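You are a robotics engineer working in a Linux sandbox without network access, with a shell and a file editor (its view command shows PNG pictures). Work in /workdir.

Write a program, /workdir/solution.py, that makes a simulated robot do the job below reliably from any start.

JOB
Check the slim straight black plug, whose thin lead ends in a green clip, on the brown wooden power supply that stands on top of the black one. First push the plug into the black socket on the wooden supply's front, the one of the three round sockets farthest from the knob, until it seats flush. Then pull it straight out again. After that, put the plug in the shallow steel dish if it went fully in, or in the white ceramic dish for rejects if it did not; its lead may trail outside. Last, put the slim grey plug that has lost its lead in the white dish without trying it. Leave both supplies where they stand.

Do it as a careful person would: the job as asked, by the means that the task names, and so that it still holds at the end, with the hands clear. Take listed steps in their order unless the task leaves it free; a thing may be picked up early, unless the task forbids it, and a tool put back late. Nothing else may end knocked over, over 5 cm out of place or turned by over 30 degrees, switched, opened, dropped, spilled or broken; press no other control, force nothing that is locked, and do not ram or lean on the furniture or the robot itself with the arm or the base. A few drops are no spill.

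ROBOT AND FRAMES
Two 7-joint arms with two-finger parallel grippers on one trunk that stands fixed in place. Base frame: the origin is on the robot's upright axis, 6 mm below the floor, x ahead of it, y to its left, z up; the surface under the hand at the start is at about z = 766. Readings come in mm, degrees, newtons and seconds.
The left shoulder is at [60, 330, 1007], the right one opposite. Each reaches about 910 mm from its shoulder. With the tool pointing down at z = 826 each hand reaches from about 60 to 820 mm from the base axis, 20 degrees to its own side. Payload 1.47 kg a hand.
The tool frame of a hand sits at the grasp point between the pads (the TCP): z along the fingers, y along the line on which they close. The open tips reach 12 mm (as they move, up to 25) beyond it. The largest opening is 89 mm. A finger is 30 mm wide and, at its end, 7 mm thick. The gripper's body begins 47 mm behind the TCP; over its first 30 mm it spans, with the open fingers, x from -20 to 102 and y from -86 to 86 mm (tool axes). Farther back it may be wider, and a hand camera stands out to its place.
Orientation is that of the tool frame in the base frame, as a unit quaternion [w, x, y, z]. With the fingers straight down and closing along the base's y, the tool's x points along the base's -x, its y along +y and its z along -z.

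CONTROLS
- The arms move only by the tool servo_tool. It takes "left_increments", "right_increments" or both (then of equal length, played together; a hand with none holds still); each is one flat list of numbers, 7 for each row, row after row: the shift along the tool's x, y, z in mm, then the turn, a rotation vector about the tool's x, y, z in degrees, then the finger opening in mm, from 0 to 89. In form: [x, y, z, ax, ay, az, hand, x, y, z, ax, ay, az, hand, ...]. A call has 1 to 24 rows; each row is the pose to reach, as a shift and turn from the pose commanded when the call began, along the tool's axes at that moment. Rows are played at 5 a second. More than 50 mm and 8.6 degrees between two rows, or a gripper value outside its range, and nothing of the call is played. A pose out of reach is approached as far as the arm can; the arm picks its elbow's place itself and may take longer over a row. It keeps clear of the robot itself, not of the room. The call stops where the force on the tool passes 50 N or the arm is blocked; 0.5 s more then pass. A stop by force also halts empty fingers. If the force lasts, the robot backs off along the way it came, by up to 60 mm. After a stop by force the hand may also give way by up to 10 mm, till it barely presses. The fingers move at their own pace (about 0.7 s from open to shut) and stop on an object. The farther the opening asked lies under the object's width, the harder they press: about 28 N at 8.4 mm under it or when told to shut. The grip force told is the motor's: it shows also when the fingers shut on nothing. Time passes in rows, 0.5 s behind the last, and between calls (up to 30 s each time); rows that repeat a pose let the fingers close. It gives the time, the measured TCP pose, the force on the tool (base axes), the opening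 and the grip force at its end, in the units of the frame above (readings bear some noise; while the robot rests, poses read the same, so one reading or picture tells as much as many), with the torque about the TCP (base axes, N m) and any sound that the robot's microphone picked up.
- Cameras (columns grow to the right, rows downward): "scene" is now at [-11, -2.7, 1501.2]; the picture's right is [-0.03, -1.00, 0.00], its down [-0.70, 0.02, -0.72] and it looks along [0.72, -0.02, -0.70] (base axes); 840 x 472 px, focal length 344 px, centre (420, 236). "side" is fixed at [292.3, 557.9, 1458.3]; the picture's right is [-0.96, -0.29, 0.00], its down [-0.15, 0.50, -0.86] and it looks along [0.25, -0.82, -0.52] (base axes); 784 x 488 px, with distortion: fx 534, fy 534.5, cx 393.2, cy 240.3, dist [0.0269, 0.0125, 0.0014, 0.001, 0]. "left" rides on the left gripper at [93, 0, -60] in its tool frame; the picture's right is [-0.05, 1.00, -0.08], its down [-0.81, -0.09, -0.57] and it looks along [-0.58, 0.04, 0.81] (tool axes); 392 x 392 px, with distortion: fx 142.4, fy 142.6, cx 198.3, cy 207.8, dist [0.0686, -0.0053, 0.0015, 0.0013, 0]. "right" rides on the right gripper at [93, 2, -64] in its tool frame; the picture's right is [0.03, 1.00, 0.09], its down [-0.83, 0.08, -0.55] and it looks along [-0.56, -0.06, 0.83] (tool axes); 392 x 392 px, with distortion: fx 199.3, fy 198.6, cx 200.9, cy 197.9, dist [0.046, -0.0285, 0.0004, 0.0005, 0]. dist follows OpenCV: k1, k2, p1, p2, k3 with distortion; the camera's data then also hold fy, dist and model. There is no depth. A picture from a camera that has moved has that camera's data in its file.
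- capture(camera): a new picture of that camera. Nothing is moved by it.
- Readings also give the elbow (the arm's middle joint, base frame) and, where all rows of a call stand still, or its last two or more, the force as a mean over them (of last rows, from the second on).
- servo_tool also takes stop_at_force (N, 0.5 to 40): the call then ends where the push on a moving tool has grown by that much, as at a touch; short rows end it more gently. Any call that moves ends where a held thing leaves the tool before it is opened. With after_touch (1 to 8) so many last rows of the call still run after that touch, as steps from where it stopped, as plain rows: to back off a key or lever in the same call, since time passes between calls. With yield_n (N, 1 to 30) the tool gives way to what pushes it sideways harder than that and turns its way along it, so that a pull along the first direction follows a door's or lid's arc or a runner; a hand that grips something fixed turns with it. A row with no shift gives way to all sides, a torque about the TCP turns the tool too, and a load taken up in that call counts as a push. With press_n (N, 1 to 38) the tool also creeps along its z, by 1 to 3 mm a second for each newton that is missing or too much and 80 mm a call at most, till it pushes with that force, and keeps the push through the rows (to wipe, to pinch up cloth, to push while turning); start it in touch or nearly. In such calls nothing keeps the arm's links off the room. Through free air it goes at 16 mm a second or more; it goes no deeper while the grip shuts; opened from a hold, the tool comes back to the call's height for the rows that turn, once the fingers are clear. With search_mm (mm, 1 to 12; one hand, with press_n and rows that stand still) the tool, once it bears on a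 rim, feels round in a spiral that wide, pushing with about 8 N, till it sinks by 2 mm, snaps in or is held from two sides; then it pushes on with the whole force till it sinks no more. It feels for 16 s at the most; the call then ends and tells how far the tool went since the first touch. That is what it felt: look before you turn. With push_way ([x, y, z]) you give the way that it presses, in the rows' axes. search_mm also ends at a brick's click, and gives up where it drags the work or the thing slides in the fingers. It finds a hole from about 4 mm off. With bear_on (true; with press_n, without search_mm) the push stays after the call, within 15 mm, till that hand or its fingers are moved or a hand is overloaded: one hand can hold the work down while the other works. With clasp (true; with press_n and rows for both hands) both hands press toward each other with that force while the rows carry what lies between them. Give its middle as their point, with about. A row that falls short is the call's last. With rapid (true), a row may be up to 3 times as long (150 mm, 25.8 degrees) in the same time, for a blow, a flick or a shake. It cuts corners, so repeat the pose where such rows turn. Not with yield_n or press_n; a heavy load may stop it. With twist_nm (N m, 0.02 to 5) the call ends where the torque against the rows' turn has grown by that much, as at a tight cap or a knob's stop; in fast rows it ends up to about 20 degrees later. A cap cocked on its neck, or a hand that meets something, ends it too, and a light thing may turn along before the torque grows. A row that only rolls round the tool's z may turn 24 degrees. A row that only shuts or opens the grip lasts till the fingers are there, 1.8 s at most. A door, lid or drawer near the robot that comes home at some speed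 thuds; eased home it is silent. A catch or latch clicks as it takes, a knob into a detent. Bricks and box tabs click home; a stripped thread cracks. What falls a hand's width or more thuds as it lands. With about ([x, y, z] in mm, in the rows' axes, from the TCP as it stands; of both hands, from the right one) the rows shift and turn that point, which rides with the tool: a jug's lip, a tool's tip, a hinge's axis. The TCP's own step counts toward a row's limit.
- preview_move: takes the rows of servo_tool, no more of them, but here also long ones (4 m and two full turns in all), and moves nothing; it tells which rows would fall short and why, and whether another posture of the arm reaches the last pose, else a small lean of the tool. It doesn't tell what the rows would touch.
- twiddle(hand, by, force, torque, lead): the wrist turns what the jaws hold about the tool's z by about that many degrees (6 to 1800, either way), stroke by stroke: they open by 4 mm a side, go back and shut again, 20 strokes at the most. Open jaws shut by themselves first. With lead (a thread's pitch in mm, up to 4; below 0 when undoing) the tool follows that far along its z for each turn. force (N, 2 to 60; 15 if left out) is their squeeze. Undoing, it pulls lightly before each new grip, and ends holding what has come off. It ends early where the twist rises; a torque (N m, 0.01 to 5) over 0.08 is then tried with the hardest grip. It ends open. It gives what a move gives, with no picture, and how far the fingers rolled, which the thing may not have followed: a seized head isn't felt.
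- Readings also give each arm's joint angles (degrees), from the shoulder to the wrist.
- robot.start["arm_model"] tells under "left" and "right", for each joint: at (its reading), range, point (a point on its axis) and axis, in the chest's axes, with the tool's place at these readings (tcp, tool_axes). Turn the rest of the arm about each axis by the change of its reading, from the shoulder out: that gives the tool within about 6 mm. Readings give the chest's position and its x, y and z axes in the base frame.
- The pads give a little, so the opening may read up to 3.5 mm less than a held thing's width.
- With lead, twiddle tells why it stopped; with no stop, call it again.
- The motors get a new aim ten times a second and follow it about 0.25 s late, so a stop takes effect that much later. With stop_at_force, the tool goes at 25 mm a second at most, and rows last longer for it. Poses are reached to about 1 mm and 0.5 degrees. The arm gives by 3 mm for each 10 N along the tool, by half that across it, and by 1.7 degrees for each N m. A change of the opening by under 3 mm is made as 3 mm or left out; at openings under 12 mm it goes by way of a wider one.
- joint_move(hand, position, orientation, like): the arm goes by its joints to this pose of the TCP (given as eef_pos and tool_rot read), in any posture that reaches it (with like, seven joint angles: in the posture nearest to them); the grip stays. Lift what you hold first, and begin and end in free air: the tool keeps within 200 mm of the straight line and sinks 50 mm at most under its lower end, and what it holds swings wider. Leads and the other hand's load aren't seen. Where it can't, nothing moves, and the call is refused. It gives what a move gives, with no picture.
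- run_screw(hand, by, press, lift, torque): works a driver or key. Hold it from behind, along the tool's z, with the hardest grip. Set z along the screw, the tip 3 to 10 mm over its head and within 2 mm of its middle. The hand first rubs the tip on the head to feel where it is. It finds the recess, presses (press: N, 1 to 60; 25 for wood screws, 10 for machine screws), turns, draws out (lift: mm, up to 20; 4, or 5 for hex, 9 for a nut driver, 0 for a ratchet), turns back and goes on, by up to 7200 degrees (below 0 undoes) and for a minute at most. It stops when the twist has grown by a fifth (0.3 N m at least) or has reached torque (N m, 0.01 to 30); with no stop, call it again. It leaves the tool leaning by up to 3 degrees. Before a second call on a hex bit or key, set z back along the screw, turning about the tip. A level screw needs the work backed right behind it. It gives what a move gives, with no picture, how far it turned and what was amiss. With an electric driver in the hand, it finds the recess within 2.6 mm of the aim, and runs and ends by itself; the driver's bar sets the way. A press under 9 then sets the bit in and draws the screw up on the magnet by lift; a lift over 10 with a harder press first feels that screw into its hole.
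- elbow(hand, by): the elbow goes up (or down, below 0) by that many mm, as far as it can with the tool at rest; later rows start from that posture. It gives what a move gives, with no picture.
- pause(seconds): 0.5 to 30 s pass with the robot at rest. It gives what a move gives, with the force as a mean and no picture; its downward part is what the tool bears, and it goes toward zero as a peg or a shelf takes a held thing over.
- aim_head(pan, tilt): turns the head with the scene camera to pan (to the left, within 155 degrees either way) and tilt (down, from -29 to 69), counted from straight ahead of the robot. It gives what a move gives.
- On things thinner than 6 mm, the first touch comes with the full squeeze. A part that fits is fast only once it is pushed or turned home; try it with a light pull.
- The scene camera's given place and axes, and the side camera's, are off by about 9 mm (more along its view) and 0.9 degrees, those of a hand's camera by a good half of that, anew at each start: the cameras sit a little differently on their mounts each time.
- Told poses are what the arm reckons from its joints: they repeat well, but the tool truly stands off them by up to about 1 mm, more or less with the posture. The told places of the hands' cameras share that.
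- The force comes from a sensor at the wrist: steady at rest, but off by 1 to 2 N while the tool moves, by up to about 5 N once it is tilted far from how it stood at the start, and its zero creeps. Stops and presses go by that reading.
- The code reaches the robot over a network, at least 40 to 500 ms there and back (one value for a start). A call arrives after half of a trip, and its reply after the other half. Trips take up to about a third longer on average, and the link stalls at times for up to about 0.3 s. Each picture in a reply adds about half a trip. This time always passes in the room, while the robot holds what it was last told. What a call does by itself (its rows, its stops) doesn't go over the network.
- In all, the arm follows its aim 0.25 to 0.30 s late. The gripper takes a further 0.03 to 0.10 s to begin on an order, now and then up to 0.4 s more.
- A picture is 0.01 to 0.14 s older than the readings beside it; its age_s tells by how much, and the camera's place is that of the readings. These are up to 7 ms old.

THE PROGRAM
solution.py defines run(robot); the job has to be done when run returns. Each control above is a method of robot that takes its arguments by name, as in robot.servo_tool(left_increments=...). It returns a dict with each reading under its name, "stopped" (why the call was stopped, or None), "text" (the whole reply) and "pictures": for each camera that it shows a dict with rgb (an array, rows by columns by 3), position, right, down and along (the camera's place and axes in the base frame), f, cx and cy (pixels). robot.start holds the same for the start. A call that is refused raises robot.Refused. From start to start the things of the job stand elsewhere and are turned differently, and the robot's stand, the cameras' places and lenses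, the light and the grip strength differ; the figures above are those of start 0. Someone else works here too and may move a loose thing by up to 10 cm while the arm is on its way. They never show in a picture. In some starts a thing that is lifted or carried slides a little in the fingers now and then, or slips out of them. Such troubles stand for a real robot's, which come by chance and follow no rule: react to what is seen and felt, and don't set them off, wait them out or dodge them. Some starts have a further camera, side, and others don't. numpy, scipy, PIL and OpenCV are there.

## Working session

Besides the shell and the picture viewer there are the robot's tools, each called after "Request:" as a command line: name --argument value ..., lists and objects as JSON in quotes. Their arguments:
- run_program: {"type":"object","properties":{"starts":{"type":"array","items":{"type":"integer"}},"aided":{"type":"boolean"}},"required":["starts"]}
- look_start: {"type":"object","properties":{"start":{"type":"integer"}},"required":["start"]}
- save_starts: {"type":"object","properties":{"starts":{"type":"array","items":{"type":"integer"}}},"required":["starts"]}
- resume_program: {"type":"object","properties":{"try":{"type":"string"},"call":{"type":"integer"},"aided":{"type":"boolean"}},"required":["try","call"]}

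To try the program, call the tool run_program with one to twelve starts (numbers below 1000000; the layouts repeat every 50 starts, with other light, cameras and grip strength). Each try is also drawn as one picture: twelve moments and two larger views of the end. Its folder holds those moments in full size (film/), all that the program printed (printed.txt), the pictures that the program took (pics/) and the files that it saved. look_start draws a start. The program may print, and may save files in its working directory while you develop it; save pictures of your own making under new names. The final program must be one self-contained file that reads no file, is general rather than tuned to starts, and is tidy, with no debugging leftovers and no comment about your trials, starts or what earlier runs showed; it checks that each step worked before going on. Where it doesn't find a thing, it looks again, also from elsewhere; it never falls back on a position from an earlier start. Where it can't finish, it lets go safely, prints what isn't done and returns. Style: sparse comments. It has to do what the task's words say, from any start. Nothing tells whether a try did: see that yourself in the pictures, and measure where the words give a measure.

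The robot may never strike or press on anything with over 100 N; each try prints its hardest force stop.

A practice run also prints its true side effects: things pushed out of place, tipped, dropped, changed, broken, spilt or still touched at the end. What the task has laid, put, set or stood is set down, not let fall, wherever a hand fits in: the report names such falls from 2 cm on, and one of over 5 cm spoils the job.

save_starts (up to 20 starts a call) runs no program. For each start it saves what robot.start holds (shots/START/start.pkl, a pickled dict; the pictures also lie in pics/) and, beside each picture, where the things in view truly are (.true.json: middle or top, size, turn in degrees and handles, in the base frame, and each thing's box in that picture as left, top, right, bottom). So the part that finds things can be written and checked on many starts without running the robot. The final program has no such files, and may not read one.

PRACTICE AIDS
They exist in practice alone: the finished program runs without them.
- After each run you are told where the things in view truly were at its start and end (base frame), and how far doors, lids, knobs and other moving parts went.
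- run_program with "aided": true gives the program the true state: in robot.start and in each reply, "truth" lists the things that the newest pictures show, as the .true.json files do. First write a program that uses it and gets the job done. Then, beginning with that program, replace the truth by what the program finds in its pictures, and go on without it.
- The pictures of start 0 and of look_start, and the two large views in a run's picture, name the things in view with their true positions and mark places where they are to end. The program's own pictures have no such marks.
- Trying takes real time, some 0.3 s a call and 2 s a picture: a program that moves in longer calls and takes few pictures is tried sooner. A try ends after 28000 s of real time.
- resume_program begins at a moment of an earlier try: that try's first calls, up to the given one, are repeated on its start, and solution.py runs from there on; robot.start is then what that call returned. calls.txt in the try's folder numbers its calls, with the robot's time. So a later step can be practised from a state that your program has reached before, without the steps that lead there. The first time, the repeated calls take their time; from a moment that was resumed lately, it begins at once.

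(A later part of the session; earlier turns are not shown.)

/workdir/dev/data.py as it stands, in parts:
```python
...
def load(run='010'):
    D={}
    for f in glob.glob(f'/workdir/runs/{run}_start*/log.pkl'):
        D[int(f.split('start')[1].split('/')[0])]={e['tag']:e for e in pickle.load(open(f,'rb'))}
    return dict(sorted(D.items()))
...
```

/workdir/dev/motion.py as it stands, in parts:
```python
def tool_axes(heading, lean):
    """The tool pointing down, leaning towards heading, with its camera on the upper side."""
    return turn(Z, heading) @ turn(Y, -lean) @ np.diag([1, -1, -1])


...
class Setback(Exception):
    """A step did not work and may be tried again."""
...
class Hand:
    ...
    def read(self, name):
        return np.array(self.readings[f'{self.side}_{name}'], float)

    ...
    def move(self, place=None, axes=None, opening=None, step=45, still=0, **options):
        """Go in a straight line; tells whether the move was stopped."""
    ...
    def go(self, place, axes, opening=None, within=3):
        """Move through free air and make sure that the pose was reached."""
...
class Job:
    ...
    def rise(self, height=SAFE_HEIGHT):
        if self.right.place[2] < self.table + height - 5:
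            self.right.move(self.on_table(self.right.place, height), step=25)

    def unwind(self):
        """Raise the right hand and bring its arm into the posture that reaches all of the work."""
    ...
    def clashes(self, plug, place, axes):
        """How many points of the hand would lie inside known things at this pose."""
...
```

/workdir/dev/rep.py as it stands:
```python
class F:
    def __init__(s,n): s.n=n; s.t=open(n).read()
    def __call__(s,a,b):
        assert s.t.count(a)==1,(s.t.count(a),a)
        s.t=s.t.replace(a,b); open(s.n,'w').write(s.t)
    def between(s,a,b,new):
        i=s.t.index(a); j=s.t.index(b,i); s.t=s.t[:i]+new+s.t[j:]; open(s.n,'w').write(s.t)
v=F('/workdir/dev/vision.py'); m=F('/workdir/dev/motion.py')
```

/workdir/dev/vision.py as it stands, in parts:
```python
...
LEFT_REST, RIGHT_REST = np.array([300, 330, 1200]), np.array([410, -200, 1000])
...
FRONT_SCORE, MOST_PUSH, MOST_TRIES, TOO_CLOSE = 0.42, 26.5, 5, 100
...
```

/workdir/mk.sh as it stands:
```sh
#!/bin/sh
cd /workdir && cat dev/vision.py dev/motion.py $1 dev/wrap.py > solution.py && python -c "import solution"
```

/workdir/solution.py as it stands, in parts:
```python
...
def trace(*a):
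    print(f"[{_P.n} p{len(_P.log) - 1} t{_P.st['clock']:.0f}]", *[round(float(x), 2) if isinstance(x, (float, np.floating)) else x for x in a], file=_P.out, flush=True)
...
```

```bash
cd /workdir && head -70 runs/042_start312/trace.txt | cut -c1-330; cat dev/jt.py
```

```text
[4 p0 t6] scene stack [827.79 -30.95 918.    -2.11] 0.92
[6 p1 t12] hand stack [816.5  -36.22 919.95  -0.56] 0.92
[10 p3 t16] mount [ 1.9 -2.2  1.3] 0.34
[12 p4 t19] front [815.76 -31.88 921.79  -0.68] 0.7
[14 p4 t29] rest [ 134.2   38.8 -133.6  134.9   43.3   77.2  -97.4]
[15 p4 t37] unwound [-85.6  64.2 122.  134.6 -44.1  78.3 -23.1]
[29 p11 t58] spot steel dish [372.76 124.5  765.79] 0.85
[31 p12 t62] locate steel dish [370.76 124.5  765.79] 1.01
[31 p12 t62] spot white dish [592.76  56.   765.79] 0.93
[33 p13 t65] locate white dish [593.76  56.5  765.79] 1.1
[33 p13 t65] spot grey plug [512.09  44.92 769.99  17.37] 0.91
[35 p14 t83] locate grey plug [511.16  44.62 769.99  17.77] 0.91
[35 p14 t83] spot black plug [566.86 -14.09 770.19  91.86] 0.89
[37 p15 t104] locate black plug [566.34 -14.58 770.19  90.89] 0.88
[38 p15 t107] rest [-87.7  61.6 122.2 135.  -41.8  76.3 -25.3]
[40 p16 t110] locate black plug [566.41 -14.59 770.19  90.85] 0.88
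[40 p16 t110] clashes 0
[44 p17 t116] close black plug [-0.39  0.61  0.   -0.13] 0.77
[47 p17 t123] touch [0.13 0.66 0.29]
[48 p17 t125] grip 7.2 27.9
[49 p18 t125]    TRUTH gripped black [566.0, -36.0, 771.0] 1.0 90 in tool [-5.5  -0.27 29.98] fresh supply [901.0, -76.0, 940.0] -92.0
[61 p18 t152] SETBACK the left hand did not reach [ 832.  -23. 1011.]
[62 p18 t155] rest [-91.7  57.1 122.8 135.8 -37.6  72.4 -29. ]
[64 p19 t158]    TRUTH over black [566.0, -37.0, 825.0] 0.0 89 in tool [-5.38 -0.32 29.93] fresh supply [901.0, -76.0, 940.0] -92.0
[67 p19 t167] set down [0.14 0.15 0.39]
[71 p19 t174] rest [-93.3  55.  123.4 136.1 -35.7  70.8 -30.3]
[72 p19 t175] unwound [-85.5  64.5 121.9 134.6 -44.3  78.3 -23.4]
[74 p20 t178] locate black plug [566.6  -15.23 770.19  89.03] 0.9
[74 p20 t178] clashes 0
[78 p21 t184] close black plug [-0.33  0.28  0.    0.9 ] 0.77
[81 p21 t191] touch [-0.02 -0.46  0.29]
[82 p21 t193] grip 7.2 27.5
[83 p22 t193]    TRUTH gripped black [566.0, -37.0, 771.0] 0.0 92 in tool [-4.82 -0.31 30.88] fresh supply [901.0, -76.0, 940.0] -92.0
[95 p22 t224] SETBACK the left hand did not reach [ 832.  -23. 1011.]
[96 p22 t227] rest [-88.2  61.4 122.2 135.2 -41.5  75.8 -25.6]
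[98 p23 t229]    TRUTH over black [567.0, -35.0, 826.0] -1.0 92 in tool [-5.58  0.71 30.39] fresh supply [901.0, -76.0, 940.0] -92.0
[101 p23 t239] set down [0.44 0.15 0.39]
[105 p23 t245] rest [-89.2  60.2 122.5 135.5 -40.6  74.6 -26.1]
[107 p24 t247] locate black plug [568.   -14.66 770.19  89.64] 0.89
[107 p24 t247] clashes 0
[111 p25 t252] close black plug [-0.16  0.27  0.   -0.46] 0.75
[114 p25 t259] touch [0.69 0.27 0.39]
[115 p25 t261] grip 7.2 28.4
[116 p26 t261]    TRUTH gripped black [568.0, -36.0, 771.0] 0.0 90 in tool [-5.19 -0.22 30.68] fresh supply [901.0, -76.0, 940.0] -92.0
[129 p26 t292] SETBACK the left hand did not reach [ 832.  -23. 1011.]
[130 p26 t296] rest [-93.6  54.  123.9 135.8 -35.1  71.1 -30.7]
[131 p26 t297] unwound [-85.5  64.2 122.  134.6 -44.2  78.4 -23. ]
[133 p27 t299]    TRUTH over black [566.0, -35.0, 825.0] 0.0 90 in tool [-5.74 -0.32 30.94] fresh supply [901.0, -76.0, 940.0] -92.0
[136 p27 t308] set down [0.14 0.12 0.39]
[140 p27 t314] rest [-86.3  64.1 121.9 135.1 -43.8  77.4 -23.5]
[142 p28 t316] locate black plug [567.41 -14.62 770.19  90.22] 0.86
[142 p28 t316] clashes 0
[146 p29 t322] close black plug [-0.12  0.89  0.   -1.26] 0.74
[149 p29 t329] touch [ 0.2  -0.39  0.29]
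[150 p29 t331] grip 7.2 27.8
[151 p30 t331]    TRUTH gripped black [567.0, -36.0, 771.0] 1.0 88 in tool [-5.03 -0.06 30.64] fresh supply [901.0, -76.0, 940.0] -92.0
[163 p30 t360] SETBACK the left hand did not reach [ 832.  -23. 1011.]
[164 p30 t364] rest [-88.5  61.1 122.4 135.4 -41.2  75.5 -25.5]
[166 p31 t366]    TRUTH over black [566.0, -32.0, 825.0] 1.0 88 in tool [-3.3  -0.55 35.45] fresh supply [901.0, -76.0, 940.0] -92.0
[169 p31 t375] set down [ 0.24 -0.36  0.69]
[173 p31 t382] rest [-89.   59.6 122.5 135.3 -40.2  74.6 -26.2]
[175 p32 t385] locate black plug [567.34 -10.78 770.19  90.12] 0.84
[175 p32 t385] clashes 0
[179 p33 t391] close black plug [ 0.09  0.63  0.   -1.16] 0.72
[182 p33 t398] touch [0.17 0.23 0.49]
[183 p33 t400] grip 7.2 27.9
[184 p34 t400]    TRUTH gripped black [567.0, -32.0, 771.0] 1.0 87 in tool [-5.17 -0.18 30.61] fresh supply [901.0, -76.0, 940.0] -92.0
[196 p34 t429] SETBACK the left hand did not reach [ 832.  -23. 1011.]
[197 p34 t433] rest [-94.1  53.7 124.  136.2 -34.8  70.5 -30.8]
[198 p34 t434] unwound [-85.5  64.3 122.  134.7 -44.2  78.3 -23.3]
import pickle,sys,numpy as np
J=pickle.load(open(f'/workdir/runs/{sys.argv[1]}/joints.pkl','rb')); h=sys.argv[2] if len(sys.argv)>2 else 'right'; last=np.zeros(7)
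for n,f,d in J:
    (p,R),q,e=d[h]; q=np.array(q)
    if abs(q-last).max()>12: print(n,f,p.astype(int),(R[:,2]*100).astype(int),'q',q.astype(int),'e',np.array(e).astype(int)); last=q
```

```bash
cd /workdir && cat > dev/j2.py <<'E'
import pickle,sys,glob,numpy as np
np.set_printoptions(precision=1,suppress=True,linewidth=200)
for r in sys.argv[1:]:
    J=pickle.load(open(f'/workdir/runs/{r}/joints.pkl','rb'))
    print(r)
    last=None;k=0
    for n,name,d in J:
        (p,R),j,e=d['left']
        if last is not None and np.allclose(p,last,atol=1): continue
        last=p;k+=1
        print(n,name,p,R[:,2]*100,np.array(j),np.array(e))
        if k>11:break
E
ls runs | grep -E "start(12|62|112|162|212|262|312)$"; python dev/j2.py 042_start312 040_start262
```

```text
014_start12
016_start12
022_start62
027_start112
028_start162
035_start212
040_start262
042_start312
042_start312
1 move/_faulty [ 300.   330.5 1200. ] [   0.    -0.4 -100. ] [  74.1  -53.6  -28.4  108.   -26.   119.2 -137. ] [  26.9  537.1 1218. ]
53 move/_faulty [ 429.6  219.7 1130.3] [ -8.8 -49.2 -86.6] [ 64.6 -30.3 -49.3 112.6   7.1  83.7 -81.6] [  45.   454.  1277.1]
54 move/_faulty [ 741.9   44.9 1059.7] [ 75.6 -57.9 -30.6] [151.3 -60.1 -92.2  94.2  59.8 -29.3 -85.1] [ 309.   406.9 1150.9]
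55 move/_faulty [ 811.4   -7.2 1021.8] [ 75.4 -58.  -30.8] [ 175.4  -55.3 -125.    74.    50.5  -12.7  -61.3] [ 321.   308.2 1149.1]
56 move/_faulty [ 812.8   -8.2 1021.5] [ 75.3 -58.2 -30.7] [ 175.8  -55.7 -125.2   73.4   50.4  -12.6  -61.3] [ 321.1  306.  1147. ]
57 move/_faulty [ 812.9  -10.1 1021.1] [ 75.3 -58.2 -30.7] [ 176.1  -55.7 -125.4   73.1   50.3  -12.6  -61.1] [ 322.3  305.1 1147. ]
59 move/_faulty [ 740.8   45.9 1063.5] [ 75.5 -58.1 -30.5] [ 151.2  -49.8 -102.6   99.4   48.1  -22.   -62.2] [ 287.   396.9 1187. ]
60 move/_faulty [ 430.4  218.8 1130.9] [ -8.5 -49.4 -86.5] [ 69.3 -33.4 -51.6 112.7   3.9  83.  -78.5] [  51.   470.1 1269.9]
61 move/_faulty [ 300.3  330.2 1200.7] [   0.4    0.2 -100. ] [  78.6  -55.3  -28.8  107.5  -27.8  121.1 -134.1] [  42.1  546.1 1212. ]
87 move/_faulty [ 430.5  220.  1129.6] [ -8.8 -49.3 -86.6] [ 69.7 -33.4 -52.1 112.7   3.8  83.1 -79. ] [  52.1  470.  1269. ]
88 move/_faulty [ 741.5   47.7 1058.6] [ 75.8 -57.5 -30.7] [ 150.8  -52.2 -100.6   98.9   50.1  -23.7  -66.3] [ 291.9  401.2 1179. ]
89 move/_faulty [ 812.3   -7.9 1021.1] [ 75.8 -57.5 -30.7] [ 175.9  -55.8 -124.7   72.8   53.1  -13.1  -64.1] [ 322.   305.  1147.1]
040_start262
1 move/find_supply [ 299.8  328.8 1199.7] [   0.    0. -100.] [  48.   -44.4  -21.8  109.7  -16.3  111.7 -154.1] [ -39.9  469.1 1249.9]
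52 move/supply_held [ 429.8  220.  1130.1] [ -8.5 -49.3 -86.6] [ 35.2 -19.7 -29.8 112.   20.3  87.  -94.3] [  29.  384. 1298.]
53 move/go [ 741.8   45.5 1045.2] [ 75.5 -58.  -30.8] [ 43.   26.1 -25.1  94.4 122.1  23.5 -89.3] [ 201.1  229.1 1249. ]
54 move/go [832.8 -23.8 998.1] [ 75.3 -58.  -31.1] [ 38.3  53.9 -23.4  60.3 113.7  19.9 -70.4] [ 280.9  182.  1140.9]
55 move/shift [832.1 -24.4 988.8] [ 75.3 -58.  -31.1] [ 38.1  54.3 -22.9  60.5 115.6  19.8 -72.6] [ 282.2  181.9 1139.1]
92 move/shift [ 831.   -24.5 1010.7] [ 75.3 -58.1 -31.1] [ 38.2  52.5 -22.7  60.8 111.2  19.3 -68.5] [ 278.   184.1 1147. ]
93 move/supply_held [ 741.4   44.6 1050.1] [ 75.7 -57.5 -31.1] [ 41.3  25.5 -22.5  93.9 120.9  21.7 -88.6] [ 201.1  233.1 1251. ]
94 move/supply_held [ 430.7  220.2 1129.5] [ -8.4 -49.4 -86.5] [ 34.2 -19.6 -29.1 112.2  20.8  86.9 -94.7] [  29.1  382.1 1297.7]
95 move/supply_held [ 300.1  330.9 1199.8] [  -0.2    0.  -100. ] [  46.   -43.9  -21.3  109.7  -15.7  111.5 -155.8] [ -43.   463.9 1251.9]
```

```bash
cd /workdir && cat > dev/j3.py <<'E'
import pickle,sys,glob,numpy as np
np.set_printoptions(precision=0,suppress=True,linewidth=200)
for f in sorted(glob.glob('/workdir/runs/0[34]*/joints.pkl')):
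    J=pickle.load(open(f,'rb'))
    L=[d['left'] for n,name,d in J]
    if not L: continue
    far=max(L,key=lambda l:l[0][0][0])
    half=min(L,key=lambda l:np.linalg.norm(l[0][0]-[430,220,1130]))
    if far[0][0][0]<600: continue
    print(f.split('/')[3],np.array(L[0][1]).astype(int),np.array(half[1]).astype(int)[:3],far[0][0].astype(int)[:2],np.array(far[1]).astype(int))
E
python dev/j3.py | awk 'NR%2==0' ; python - <<'E'
import pickle,glob,numpy as np
s=pickle.load(open('/workdir/shots/0/start.pkl','rb'))
for j in s['arm_model']['left']['joints'] if 'joints' in s['arm_model']['left'] else [s['arm_model']['left']]: print(j)
for f in sorted(glob.glob('/workdir/shots/*/start.pkl')):
    s=pickle.load(open(f,'rb')); print(f.split('/')[3], s['left_joint angles'], s['left_eef_pos'])
E
```

```text
030_start160 [  28  -40  -14  110   -9  108 -165] [ 16 -17 -15] [776 -57] [ 31  43  -3  71 119  13 -92]
031_start118 [  31  -40  -15  110  -10  109 -163] [ 19 -17 -17] [755  21] [  29   31   -7   87  129   17 -101]
031_start160 [  28  -40  -14  110   -9  108 -165] [ 15 -16 -14] [775 -58] [ 31  43  -2  71 119  13 -92]
032_start118 [  31  -40  -15  110  -10  109 -163] [ 19 -17 -17] [747  18] [  30   31   -8   90  134   20 -106]
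034_start200 [  30  -40  -15  110  -10  109 -164] [ 18 -17 -16] [785 -87] [ 33  49  -3  63 110  12 -82]
034_start202 [  62  -48  -26  108  -21  115 -145] [ 50 -23 -40] [801 -24] [ 50  49 -38  72 124  26 -72]
034_start204 [  34  -41  -16  110  -11  109 -162] [ 22 -17 -19] [730 -78] [  37   37   -8   82  135   21 -106]
034_start206 [  44  -43  -20  109  -15  111 -156] [ 32 -19 -27] [784  20] [ 39  37 -21  81 124  21 -88]
034_start208 [  32  -40  -15  110  -10  109 -163] [ 20 -17 -18] [795 -17] [ 31  43  -7  72 120  15 -90]
034_start210 [  43  -43  -20  109  -14  110 -156] [ 26 -18 -23] [775 -57] [ 39  43 -14  72 121  18 -86]
037_start201 [  41  -42  -19  109  -14  110 -157] [ 29 -19 -25] [759 -24] [ 38  37 -15  82 130  20 -97]
037_start207 [  32  -40  -15  110  -10  109 -163] [ 16 -17 -15] [827 -89] [ 34  59  -8  47  92  13 -59]
037_start217 [  44  -43  -20  109  -15  111 -156] [ 31 -18 -27] [809 -73] [ 38  53 -17  59 114  17 -75]
037_start219 [  29  -40  -14  110   -9  109 -164] [ 17 -17 -15] [ 796 -174] [ 39  66 -10  37  78  14 -42]
037_start251 [  32  -41  -15  110  -10  109 -163] [ 20 -17 -18] [764 -21] [ 32  37  -6  80 124  16 -95]
037_start253 [  33  -41  -16  110  -11  109 -163] [ 20 -17 -18] [753 -88] [ 35  41  -4  72 118  14 -89]
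040_start201 [  41  -42  -19  109  -14  110 -157] [ 29 -18 -25] [758 -25] [ 38  38 -15  82 129  20 -96]
040_start255 [  60  -48  -25  109  -21  114 -146] [ 48 -23 -39] [733 -11] [ 56  36 -38  92 133  29 -90]
040_start257 [  32  -41  -15  110  -10  109 -163] [ 19 -17 -17] [826 -90] [ 33  60  -6  47  98  12 -66]
040_start259 [  35  -41  -17  110  -11  109 -161] [ 23 -17 -20] [741 -40] [ 35  34  -8  83 126  17 -97]
040_start261 [  69  -51  -27  108  -24  117 -140] [ 59 -27 -46] [739  44] [ 68  42 -58  99 137  37 -83]
040_start263 [  45  -43  -21  109  -15  111 -155] [ 32 -18 -27] [765 -62] [ 42  42 -18  75 123  19 -87]
041_start302 [  51  -45  -23  109  -17  112 -151] [ 39 -20 -32] [799 -25] [ 43  46 -26  71 121  22 -78]
041_start309 [  32  -41  -15  110  -10  109 -163] [ 19 -17 -16] [740 -43] [  34   35   -6   83  128   17 -100]
041_start313 [  60  -48  -26  108  -20  114 -146] [ 48 -23 -39] [765 -60] [ 52  44 -35  76 123  25 -76]
041_start317 [  43  -43  -20  109  -14  111 -157] [ 30 -18 -26] [810 -75] [ 39  53 -17  58 108  17 -69]
042_start301 [  48  -44  -22  109  -16  111 -154] [ 34 -19 -29] [764 -19] [ 42  38 -21  82 128  22 -91]
042_start312 [  74  -53  -28  108  -26  119 -137] [ 98 -63 -55] [817  -7] [ 176  -54 -141   78  -16  -13   12]
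042_start315 [  31  -40  -15  110  -10  109 -164] [ 18 -17 -16] [802  -8] [ 30  42  -6  70 115  14 -85]
{'at': [43.33, -10.17, 2.43, 79.06, 0.47, 111.08, -134.12], 'range': [[-175.0, 175.0], [-116.0, 118.0], [-175.0, 175.0], [-3.0, 181.0], [-175.0, 175.0], [-95.0, 178.0], [-175.0, 175.0]], 'point': [[60.0, 330.0, 0.0], [60.0, 330.0, 0.0], [22.4, 365.5, 288.4], [58.4, 328.4, 297.7], [261.0, 118.6, 493.2], [261.0, 118.6, 493.2], [313.9, 64.0, 396.3]], 'axis': [[0.0, 0.0, -1.0], [0.6862, 0.7275, 0.0], [0.1284, -0.1211, -0.9843], [0.7159, 0.6982, 0.0075], [-0.6495, 0.6698, -0.3599], [0.718, 0.6961, -0.0002], [0.0, 0.0003, 1.0]], 'slides': [False, False, False, False, False, False, False], 'tcp': [313.9, 64.0, 246.5], 'tool_axes': [[-1.0, 0.0001, 0.0], [0.0001, 1.0, -0.0003], [0.0, -0.0003, -1.0]]}
0 [43.3, -10.2, 2.4, 79.1, 0.5, 111.1, -134.1] [313.9, 63.9, 1253.4]
1 [42.7, -15.8, -0.3, 80.7, -0.1, 115.2, -137.8] [299.6, 112.4, 1271.5]
10 [37.0, -8.9, -1.0, 83.7, -0.2, 105.3, -144.0] [378.3, 100.7, 1222.3]
11 [55.1, -20.5, -9.8, 82.4, -3.8, 117.7, -135.8] [286.2, 144.0, 1280.6]
12 [67.1, -18.8, -25.8, 91.4, -8.4, 105.4, -139.8] [363.8, 144.2, 1218.2]
13 [42.1, -14.3, 0.6, 79.1, 0.1, 115.0, -137.2] [303.7, 104.0, 1273.1]
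14 [49.8, -14.6, -5.6, 76.9, -1.6, 117.6, -136.3] [299.0, 115.1, 1284.1]
15 [65.8, -17.3, -24.7, 95.8, -7.2, 99.9, -139.1] [372.2, 122.6, 1189.2]
16 [53.6, -23.2, -17.2, 96.4, -6.9, 105.7, -144.2] [349.3, 176.8, 1216.1]
17 [36.4, -11.5, 6.4, 76.9, 1.4, 114.4, -136.8] [309.0, 84.6, 1270.0]
18 [37.1, -13.2, 5.6, 80.8, 1.3, 112.3, -137.0] [308.3, 85.8, 1259.3]
19 [39.8, -12.9, 7.5, 96.1, 1.7, 96.7, -132.7] [318.6, 32.8, 1174.3]
2 [61.6, -22.6, -22.3, 93.6, -8.8, 107.3, -141.7] [351.5, 173.2, 1224.2]
3 [41.7, -13.4, 0.4, 75.3, 0.1, 118.1, -137.9] [300.3, 111.7, 1287.4]
4 [69.0, -22.3, -26.8, 94.7, -10.4, 105.2, -139.1] [358.2, 157.6, 1212.2]
5 [48.4, -18.7, -13.2, 92.0, -4.4, 106.1, -145.4] [358.1, 158.7, 1223.5]
6 [46.4, -17.6, -4.1, 78.7, -1.4, 118.9, -138.2] [289.4, 136.3, 1288.8]
7 [41.6, -9.6, 3.7, 76.8, 0.7, 112.6, -134.5] [313.3, 66.5, 1261.7]
8 [41.2, -8.3, 3.5, 72.2, 0.7, 116.1, -135.1] [311.4, 73.7, 1278.0]
9 [62.4, -25.8, -22.7, 101.5, -9.8, 102.4, -140.4] [351.1, 172.2, 1193.4]
```

```bash
cd /workdir && python - <<'E'
import json,glob,numpy as np
for i in range(20):
    fs=glob.glob(f'shots/{i}/pics/*scene*.true.json')+glob.glob(f'shots/{i}/*scene*.true.json')
    t=json.load(open(fs[0]))
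    t=t['things'] if isinstance(t,dict) else t
    T={x['name']:x for x in t}
    if i==0: print([ (k,v.get('centre'),v.get('size')) for k,v in T.items()])
    w=T['wooden power supply']
    c=np.array(w['centre'])
    print(i,c,w['yaw'],int(np.hypot(c[0]-60,c[1]-330)), [ (np.array(T[k]['centre'])-c)[:2].astype(int).tolist() for k in T if 'flux' in k])
E
```

```text
[('straight black plug', [520.0, -89.0, 771.0], [9.0, 9.0, 41.0]), ('wooden power supply', [849.0, -143.0, 940.0], [136.0, 172.0, 74.0]), ('steel parts dish', [457.0, -226.0, 776.0], [100.0, 98.0, 19.0]), ('straight grey plug', [447.0, -8.0, 771.0], [8.0, 8.0, 33.0]), ('white solvent dish', [559.0, 32.0, 784.0], [76.0, 74.0, 35.0]), ('thin green-clip lead', [446.0, -241.0, 775.0], None)]
0 [ 849. -143.  940.] -92.0 919 []
1 [832. -73. 940.] -91.0 870 []
2 [870. -74. 931.] -87.0 905 []
3 [ 813. -147.  943.] -96.0 891 []
4 [ 793. -138.  924.] -95.0 869 []
5 [801. -64. 943.] -91.0 839 []
6 [855. -29. 943.] -89.0 872 []
7 [ 891. -150.  930.] -97.0 959 []
8 [862. -64. 929.] -84.0 893 []
9 [803. -98. 941.] -92.0 857 []
10 [ 839. -115.  932.] -96.0 897 []
11 [806.  -3. 926.] -85.0 816 []
12 [898. -75. 925.] -89.0 930 []
13 [ 831. -116.  925.] -93.0 890 []
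14 [804. -63. 939.] -90.0 841 []
15 [869. -61. 927.] -87.0 898 []
16 [ 896. -129.  937.] -95.0 953 []
17 [ 877. -129.  942.] -91.0 937 []
18 [814. -33. 925.] -91.0 836 []
19 [ 858. -233.  943.] -97.0 976 []
```

```bash
cd /workdir && grep -v -E "\] (rest|unwound|spot|change) " runs/042_start300/trace.txt | sed -n 14,75p | cut -c1-260
```

```text
[49 p18 t120]    TRUTH gripped black [520.0, -89.0, 765.0] -2.0 90 in tool [-5.3  -0.89 31.22] fresh supply [852.0, -144.0, 934.0] -95.0
[57 p18 t143] left press 22.77 [ 0.4  1.4 22.1]
[57 p18 t143] INJECT 1
[61 p19 t148]    TRUTH dropped black [687.0, -74.0, 797.0] -97.0 81 in tool [-75.48  79.88  89.8 ] fresh supply [852.0, -144.0, 934.0] -95.0
[68 p19 t166] SETBACK the black plug left the fingers
[73 p20 t176] locate black plug not at [679.44 -87.79 917.21]
[89 p28 t227] locate black plug [716.94 -71.81 765.79   9.37] 0.74
[89 p28 t227] clashes 0
[93 p29 t232] close black plug [4.09 4.61 0.   5.14] 0.58
[95 p29 t236] touch [-4.55 -0.36 29.78]
[95 p29 t236] SETBACK something is in the way beside the black plug
[101 p30 t246] locate black plug not at [696.22 -75.23 765.79]
[117 p38 t299] locate black plug [719.65 -70.95 765.79  11.41] 0.73
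[117 p38 t299] clashes 5
[117 p38 t299] grasps {(11.40593937409649, 0): 209, (11.40593937409649, 20): 206, (11.40593937409649, 40): 6}
[120 p38 t308] touch [ 0.38 -0.01 30.01]
[120 p38 t308] SETBACK something is in the way beside the black plug
[125 p39 t316] locate black plug not at [699.07 -75.1  765.79]
[141 p47 t363] locate black plug [718.88 -68.8  765.79  11.6 ] 0.75
[141 p47 t363] clashes 10
[141 p47 t363] grasps {(11.60286994124236, 0): 218, (11.60286994124236, 20): 212, (11.60286994124236, 40): 12}
[144 p47 t370]    >> servo_tool stops so far: 1 | stopped in row 1 (right hand): the arm was blocked (hand on something outside); the commanded pose is now the measured one
[144 p47 t370] SETBACK the right hand did not reach [703. -98. 831.]
[145 p47 t372]    >> servo_tool stops so far: 1
[146 p47 t375]    >> servo_tool stops so far: 1
[147 p47 t376]    >> joint_move stops so far: 1
[148 p47 t378]    >> servo_tool stops so far: 1
[149 p47 t381]    >> servo_tool stops so far: 1
[150 p48 t381] locate black plug not at [698.31 -73.03 765.79]
[151 p48 t386]    >> servo_tool stops so far: 1
[153 p49 t388]    >> servo_tool stops so far: 1
[155 p50 t391]    >> servo_tool stops so far: 1
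[157 p51 t393]    >> servo_tool stops so far: 1
[159 p52 t398]    >> servo_tool stops so far: 1
[161 p53 t402]    >> servo_tool stops so far: 1
[163 p54 t404]    >> servo_tool stops so far: 1
[165 p55 t434]    >> servo_tool stops so far: 1
[166 p56 t434] locate black plug [719.67 -70.06 765.79  11.47] 0.71
[166 p56 t434] clashes 11
[166 p56 t434] grasps {(11.47346474422011, 0): 218, (11.47346474422011, 20): 212, (11.47346474422011, 40): 12}
[167 p56 t439]    >> servo_tool stops so far: 1
[168 p56 t440]    >> servo_tool stops so far: 1
[169 p56 t441]    >> servo_tool stops so far: 1
[170 p56 t442]    >> servo_tool stops so far: 1 | stopped in row 2 (right hand): the force on the tool changed by as much as was asked; the commanded pose now lies on the row's line, as far along as the tool got
[171 p56 t443]    >> servo_tool stops so far: 1 | stopped in row 2 (right hand): the force on the tool changed by as much as was asked; the commanded pose now lies on the row's line, as far along as the tool got
[171 p56 t443] touch [-1.16  4.14 47.31]
[171 p56 t443] SETBACK something is in the way beside the black plug
[172 p56 t445]    >> servo_tool stops so far: 1
[173 p56 t447]    >> servo_tool stops so far: 1
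[174 p56 t448]    >> servo_tool stops so far: 1
[175 p56 t452]    >> servo_tool stops so far: 1
[176 p57 t452] locate black plug not at [699.09 -74.24 765.79]
[177 p57 t457]    >> servo_tool stops so far: 1
[179 p58 t460]    >> servo_tool stops so far: 1
[181 p59 t463]    >> servo_tool stops so far: 1
[183 p60 t465]    >> servo_tool stops so far: 1
[185 p61 t469]    >> servo_tool stops so far: 1
[187 p62 t473]    >> servo_tool stops so far: 1
[189 p63 t476]    >> servo_tool stops so far: 1
[191 p64 t504]    >> servo_tool stops so far: 1
[192 p65 t504] locate black plug [664.46 -80.9  765.79 192.62] 0.69
[192 p65 t504] clashes 418
```

View /workdir/runs/042_start300/film.png

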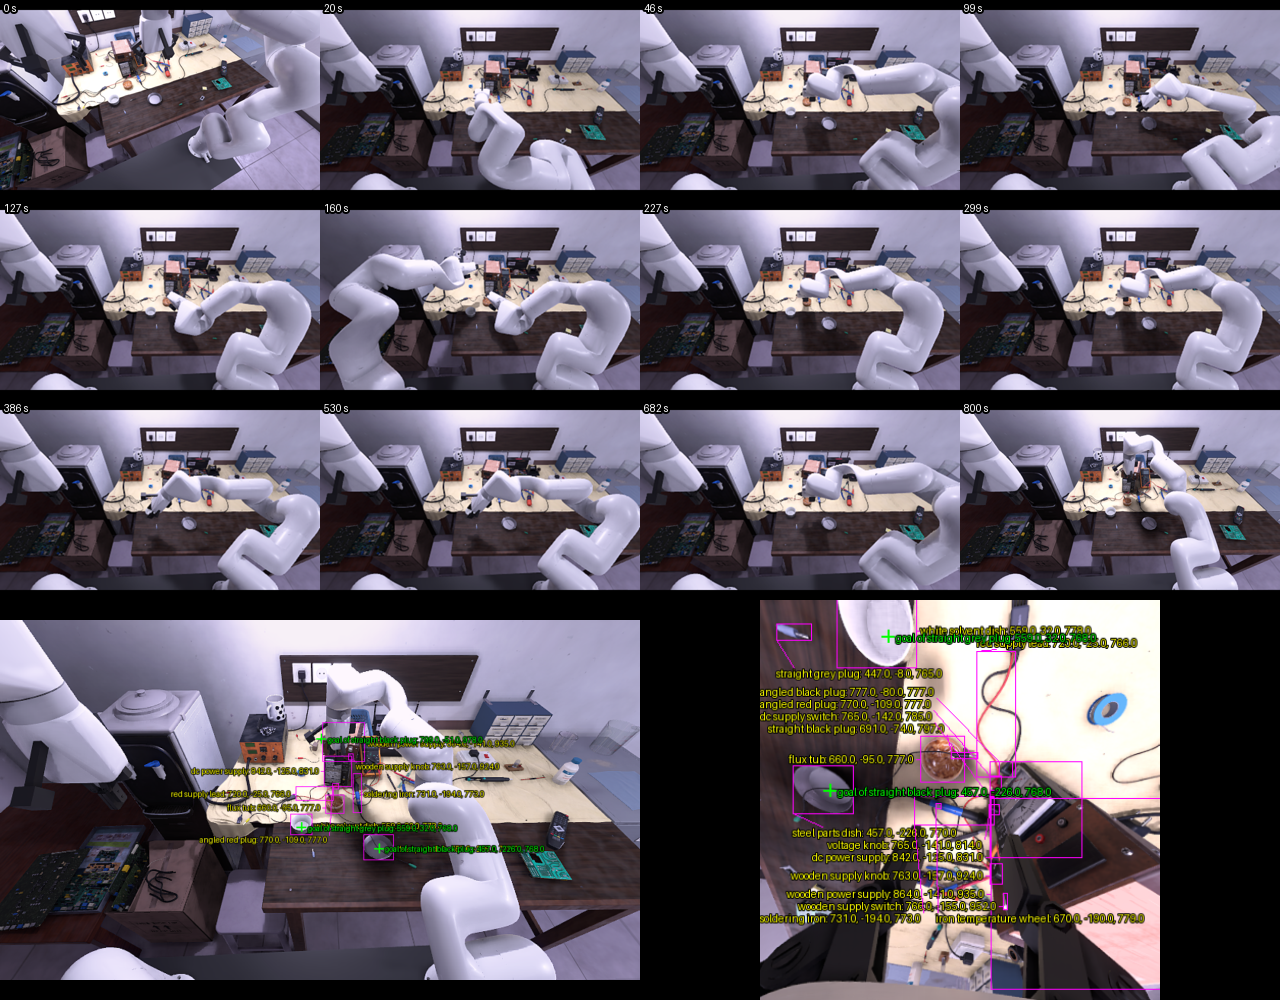

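```bash
cd /workdir/dev && cp motion.py motion_v6.py && cp vision.py vision_v6.py && python - <<'E'
from rep import *
v("""LEFT_REST, RIGHT_REST = np.array([300, 330, 1200]), np.array([410, -200, 1000])
ELBOW_OUT = [-85, 65, 122, 135, -44, 78, -23]
""","""# Each hand's resting place, heading and lean, with the arm's posture that reaches all of its work from there.
RESTS = {'left': ([300, 330, 1200], 180, 0, [36, -42, -17, 110, -12, 110, -161]),
         'right': ([410, -200, 1000], 80, 15, [-85, 65, 122, 135, -44, 78, -23])}
""")
m("""    def touch(self, way, step=0.8, force=3):
""","""    def rest(self):
        place, heading, lean, posture = RESTS[self.side]
        axes = tool_axes(heading, lean)
        self.move(place, axes)
        trace('rest', self.side, self.read('joint angles'))
        if abs(self.read('joint angles') - posture).max() > 8:
            orientation = np.roll(Rotation.from_matrix(axes).as_quat(), 1).tolist()
            with contextlib.suppress(self.robot.Refused):
                self.readings.update(self.robot.joint_move(hand=self.side, position=place, orientation=orientation,
                                                           like=posture))
            trace('unwound', self.side, self.read('joint angles'))

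    def touch(self, way, step=0.8, force=3):
""")
m.between("    def unwind(self):","    # Looking","""    def unwind(self):
        self.rise()
        self.right.rest()

""")
m("self.left.move(LEFT_REST, tool_axes(180, 0))","self.left.rest()")
m("hand.move(LEFT_REST, tool_axes(180, 0))","hand.rest()")
m("hand.go(place + 14 * Z, axes, within=14)","hand.go(place + 14 * Z, axes, within=25)")
m("""        hand.go(place + 45 * Z, axes, plug.length + 13)
""","""        if self.clashes(plug, place, axes) >= TOO_CLOSE:
            raise Setback(f'the {plug.name} lies too close to the supplies')
        hand.go(place + 45 * Z, axes, plug.length + 13)
""")
E
cd .. && ./mk.sh && grep -n "REST\|ELBOW" solution.py
```

```text
68:RESTS = {'left': ([300, 330, 1200], 180, 0, [36, -42, -17, 110, -12, 110, -161]),
445:        place, heading, lean, posture = RESTS[self.side]
```

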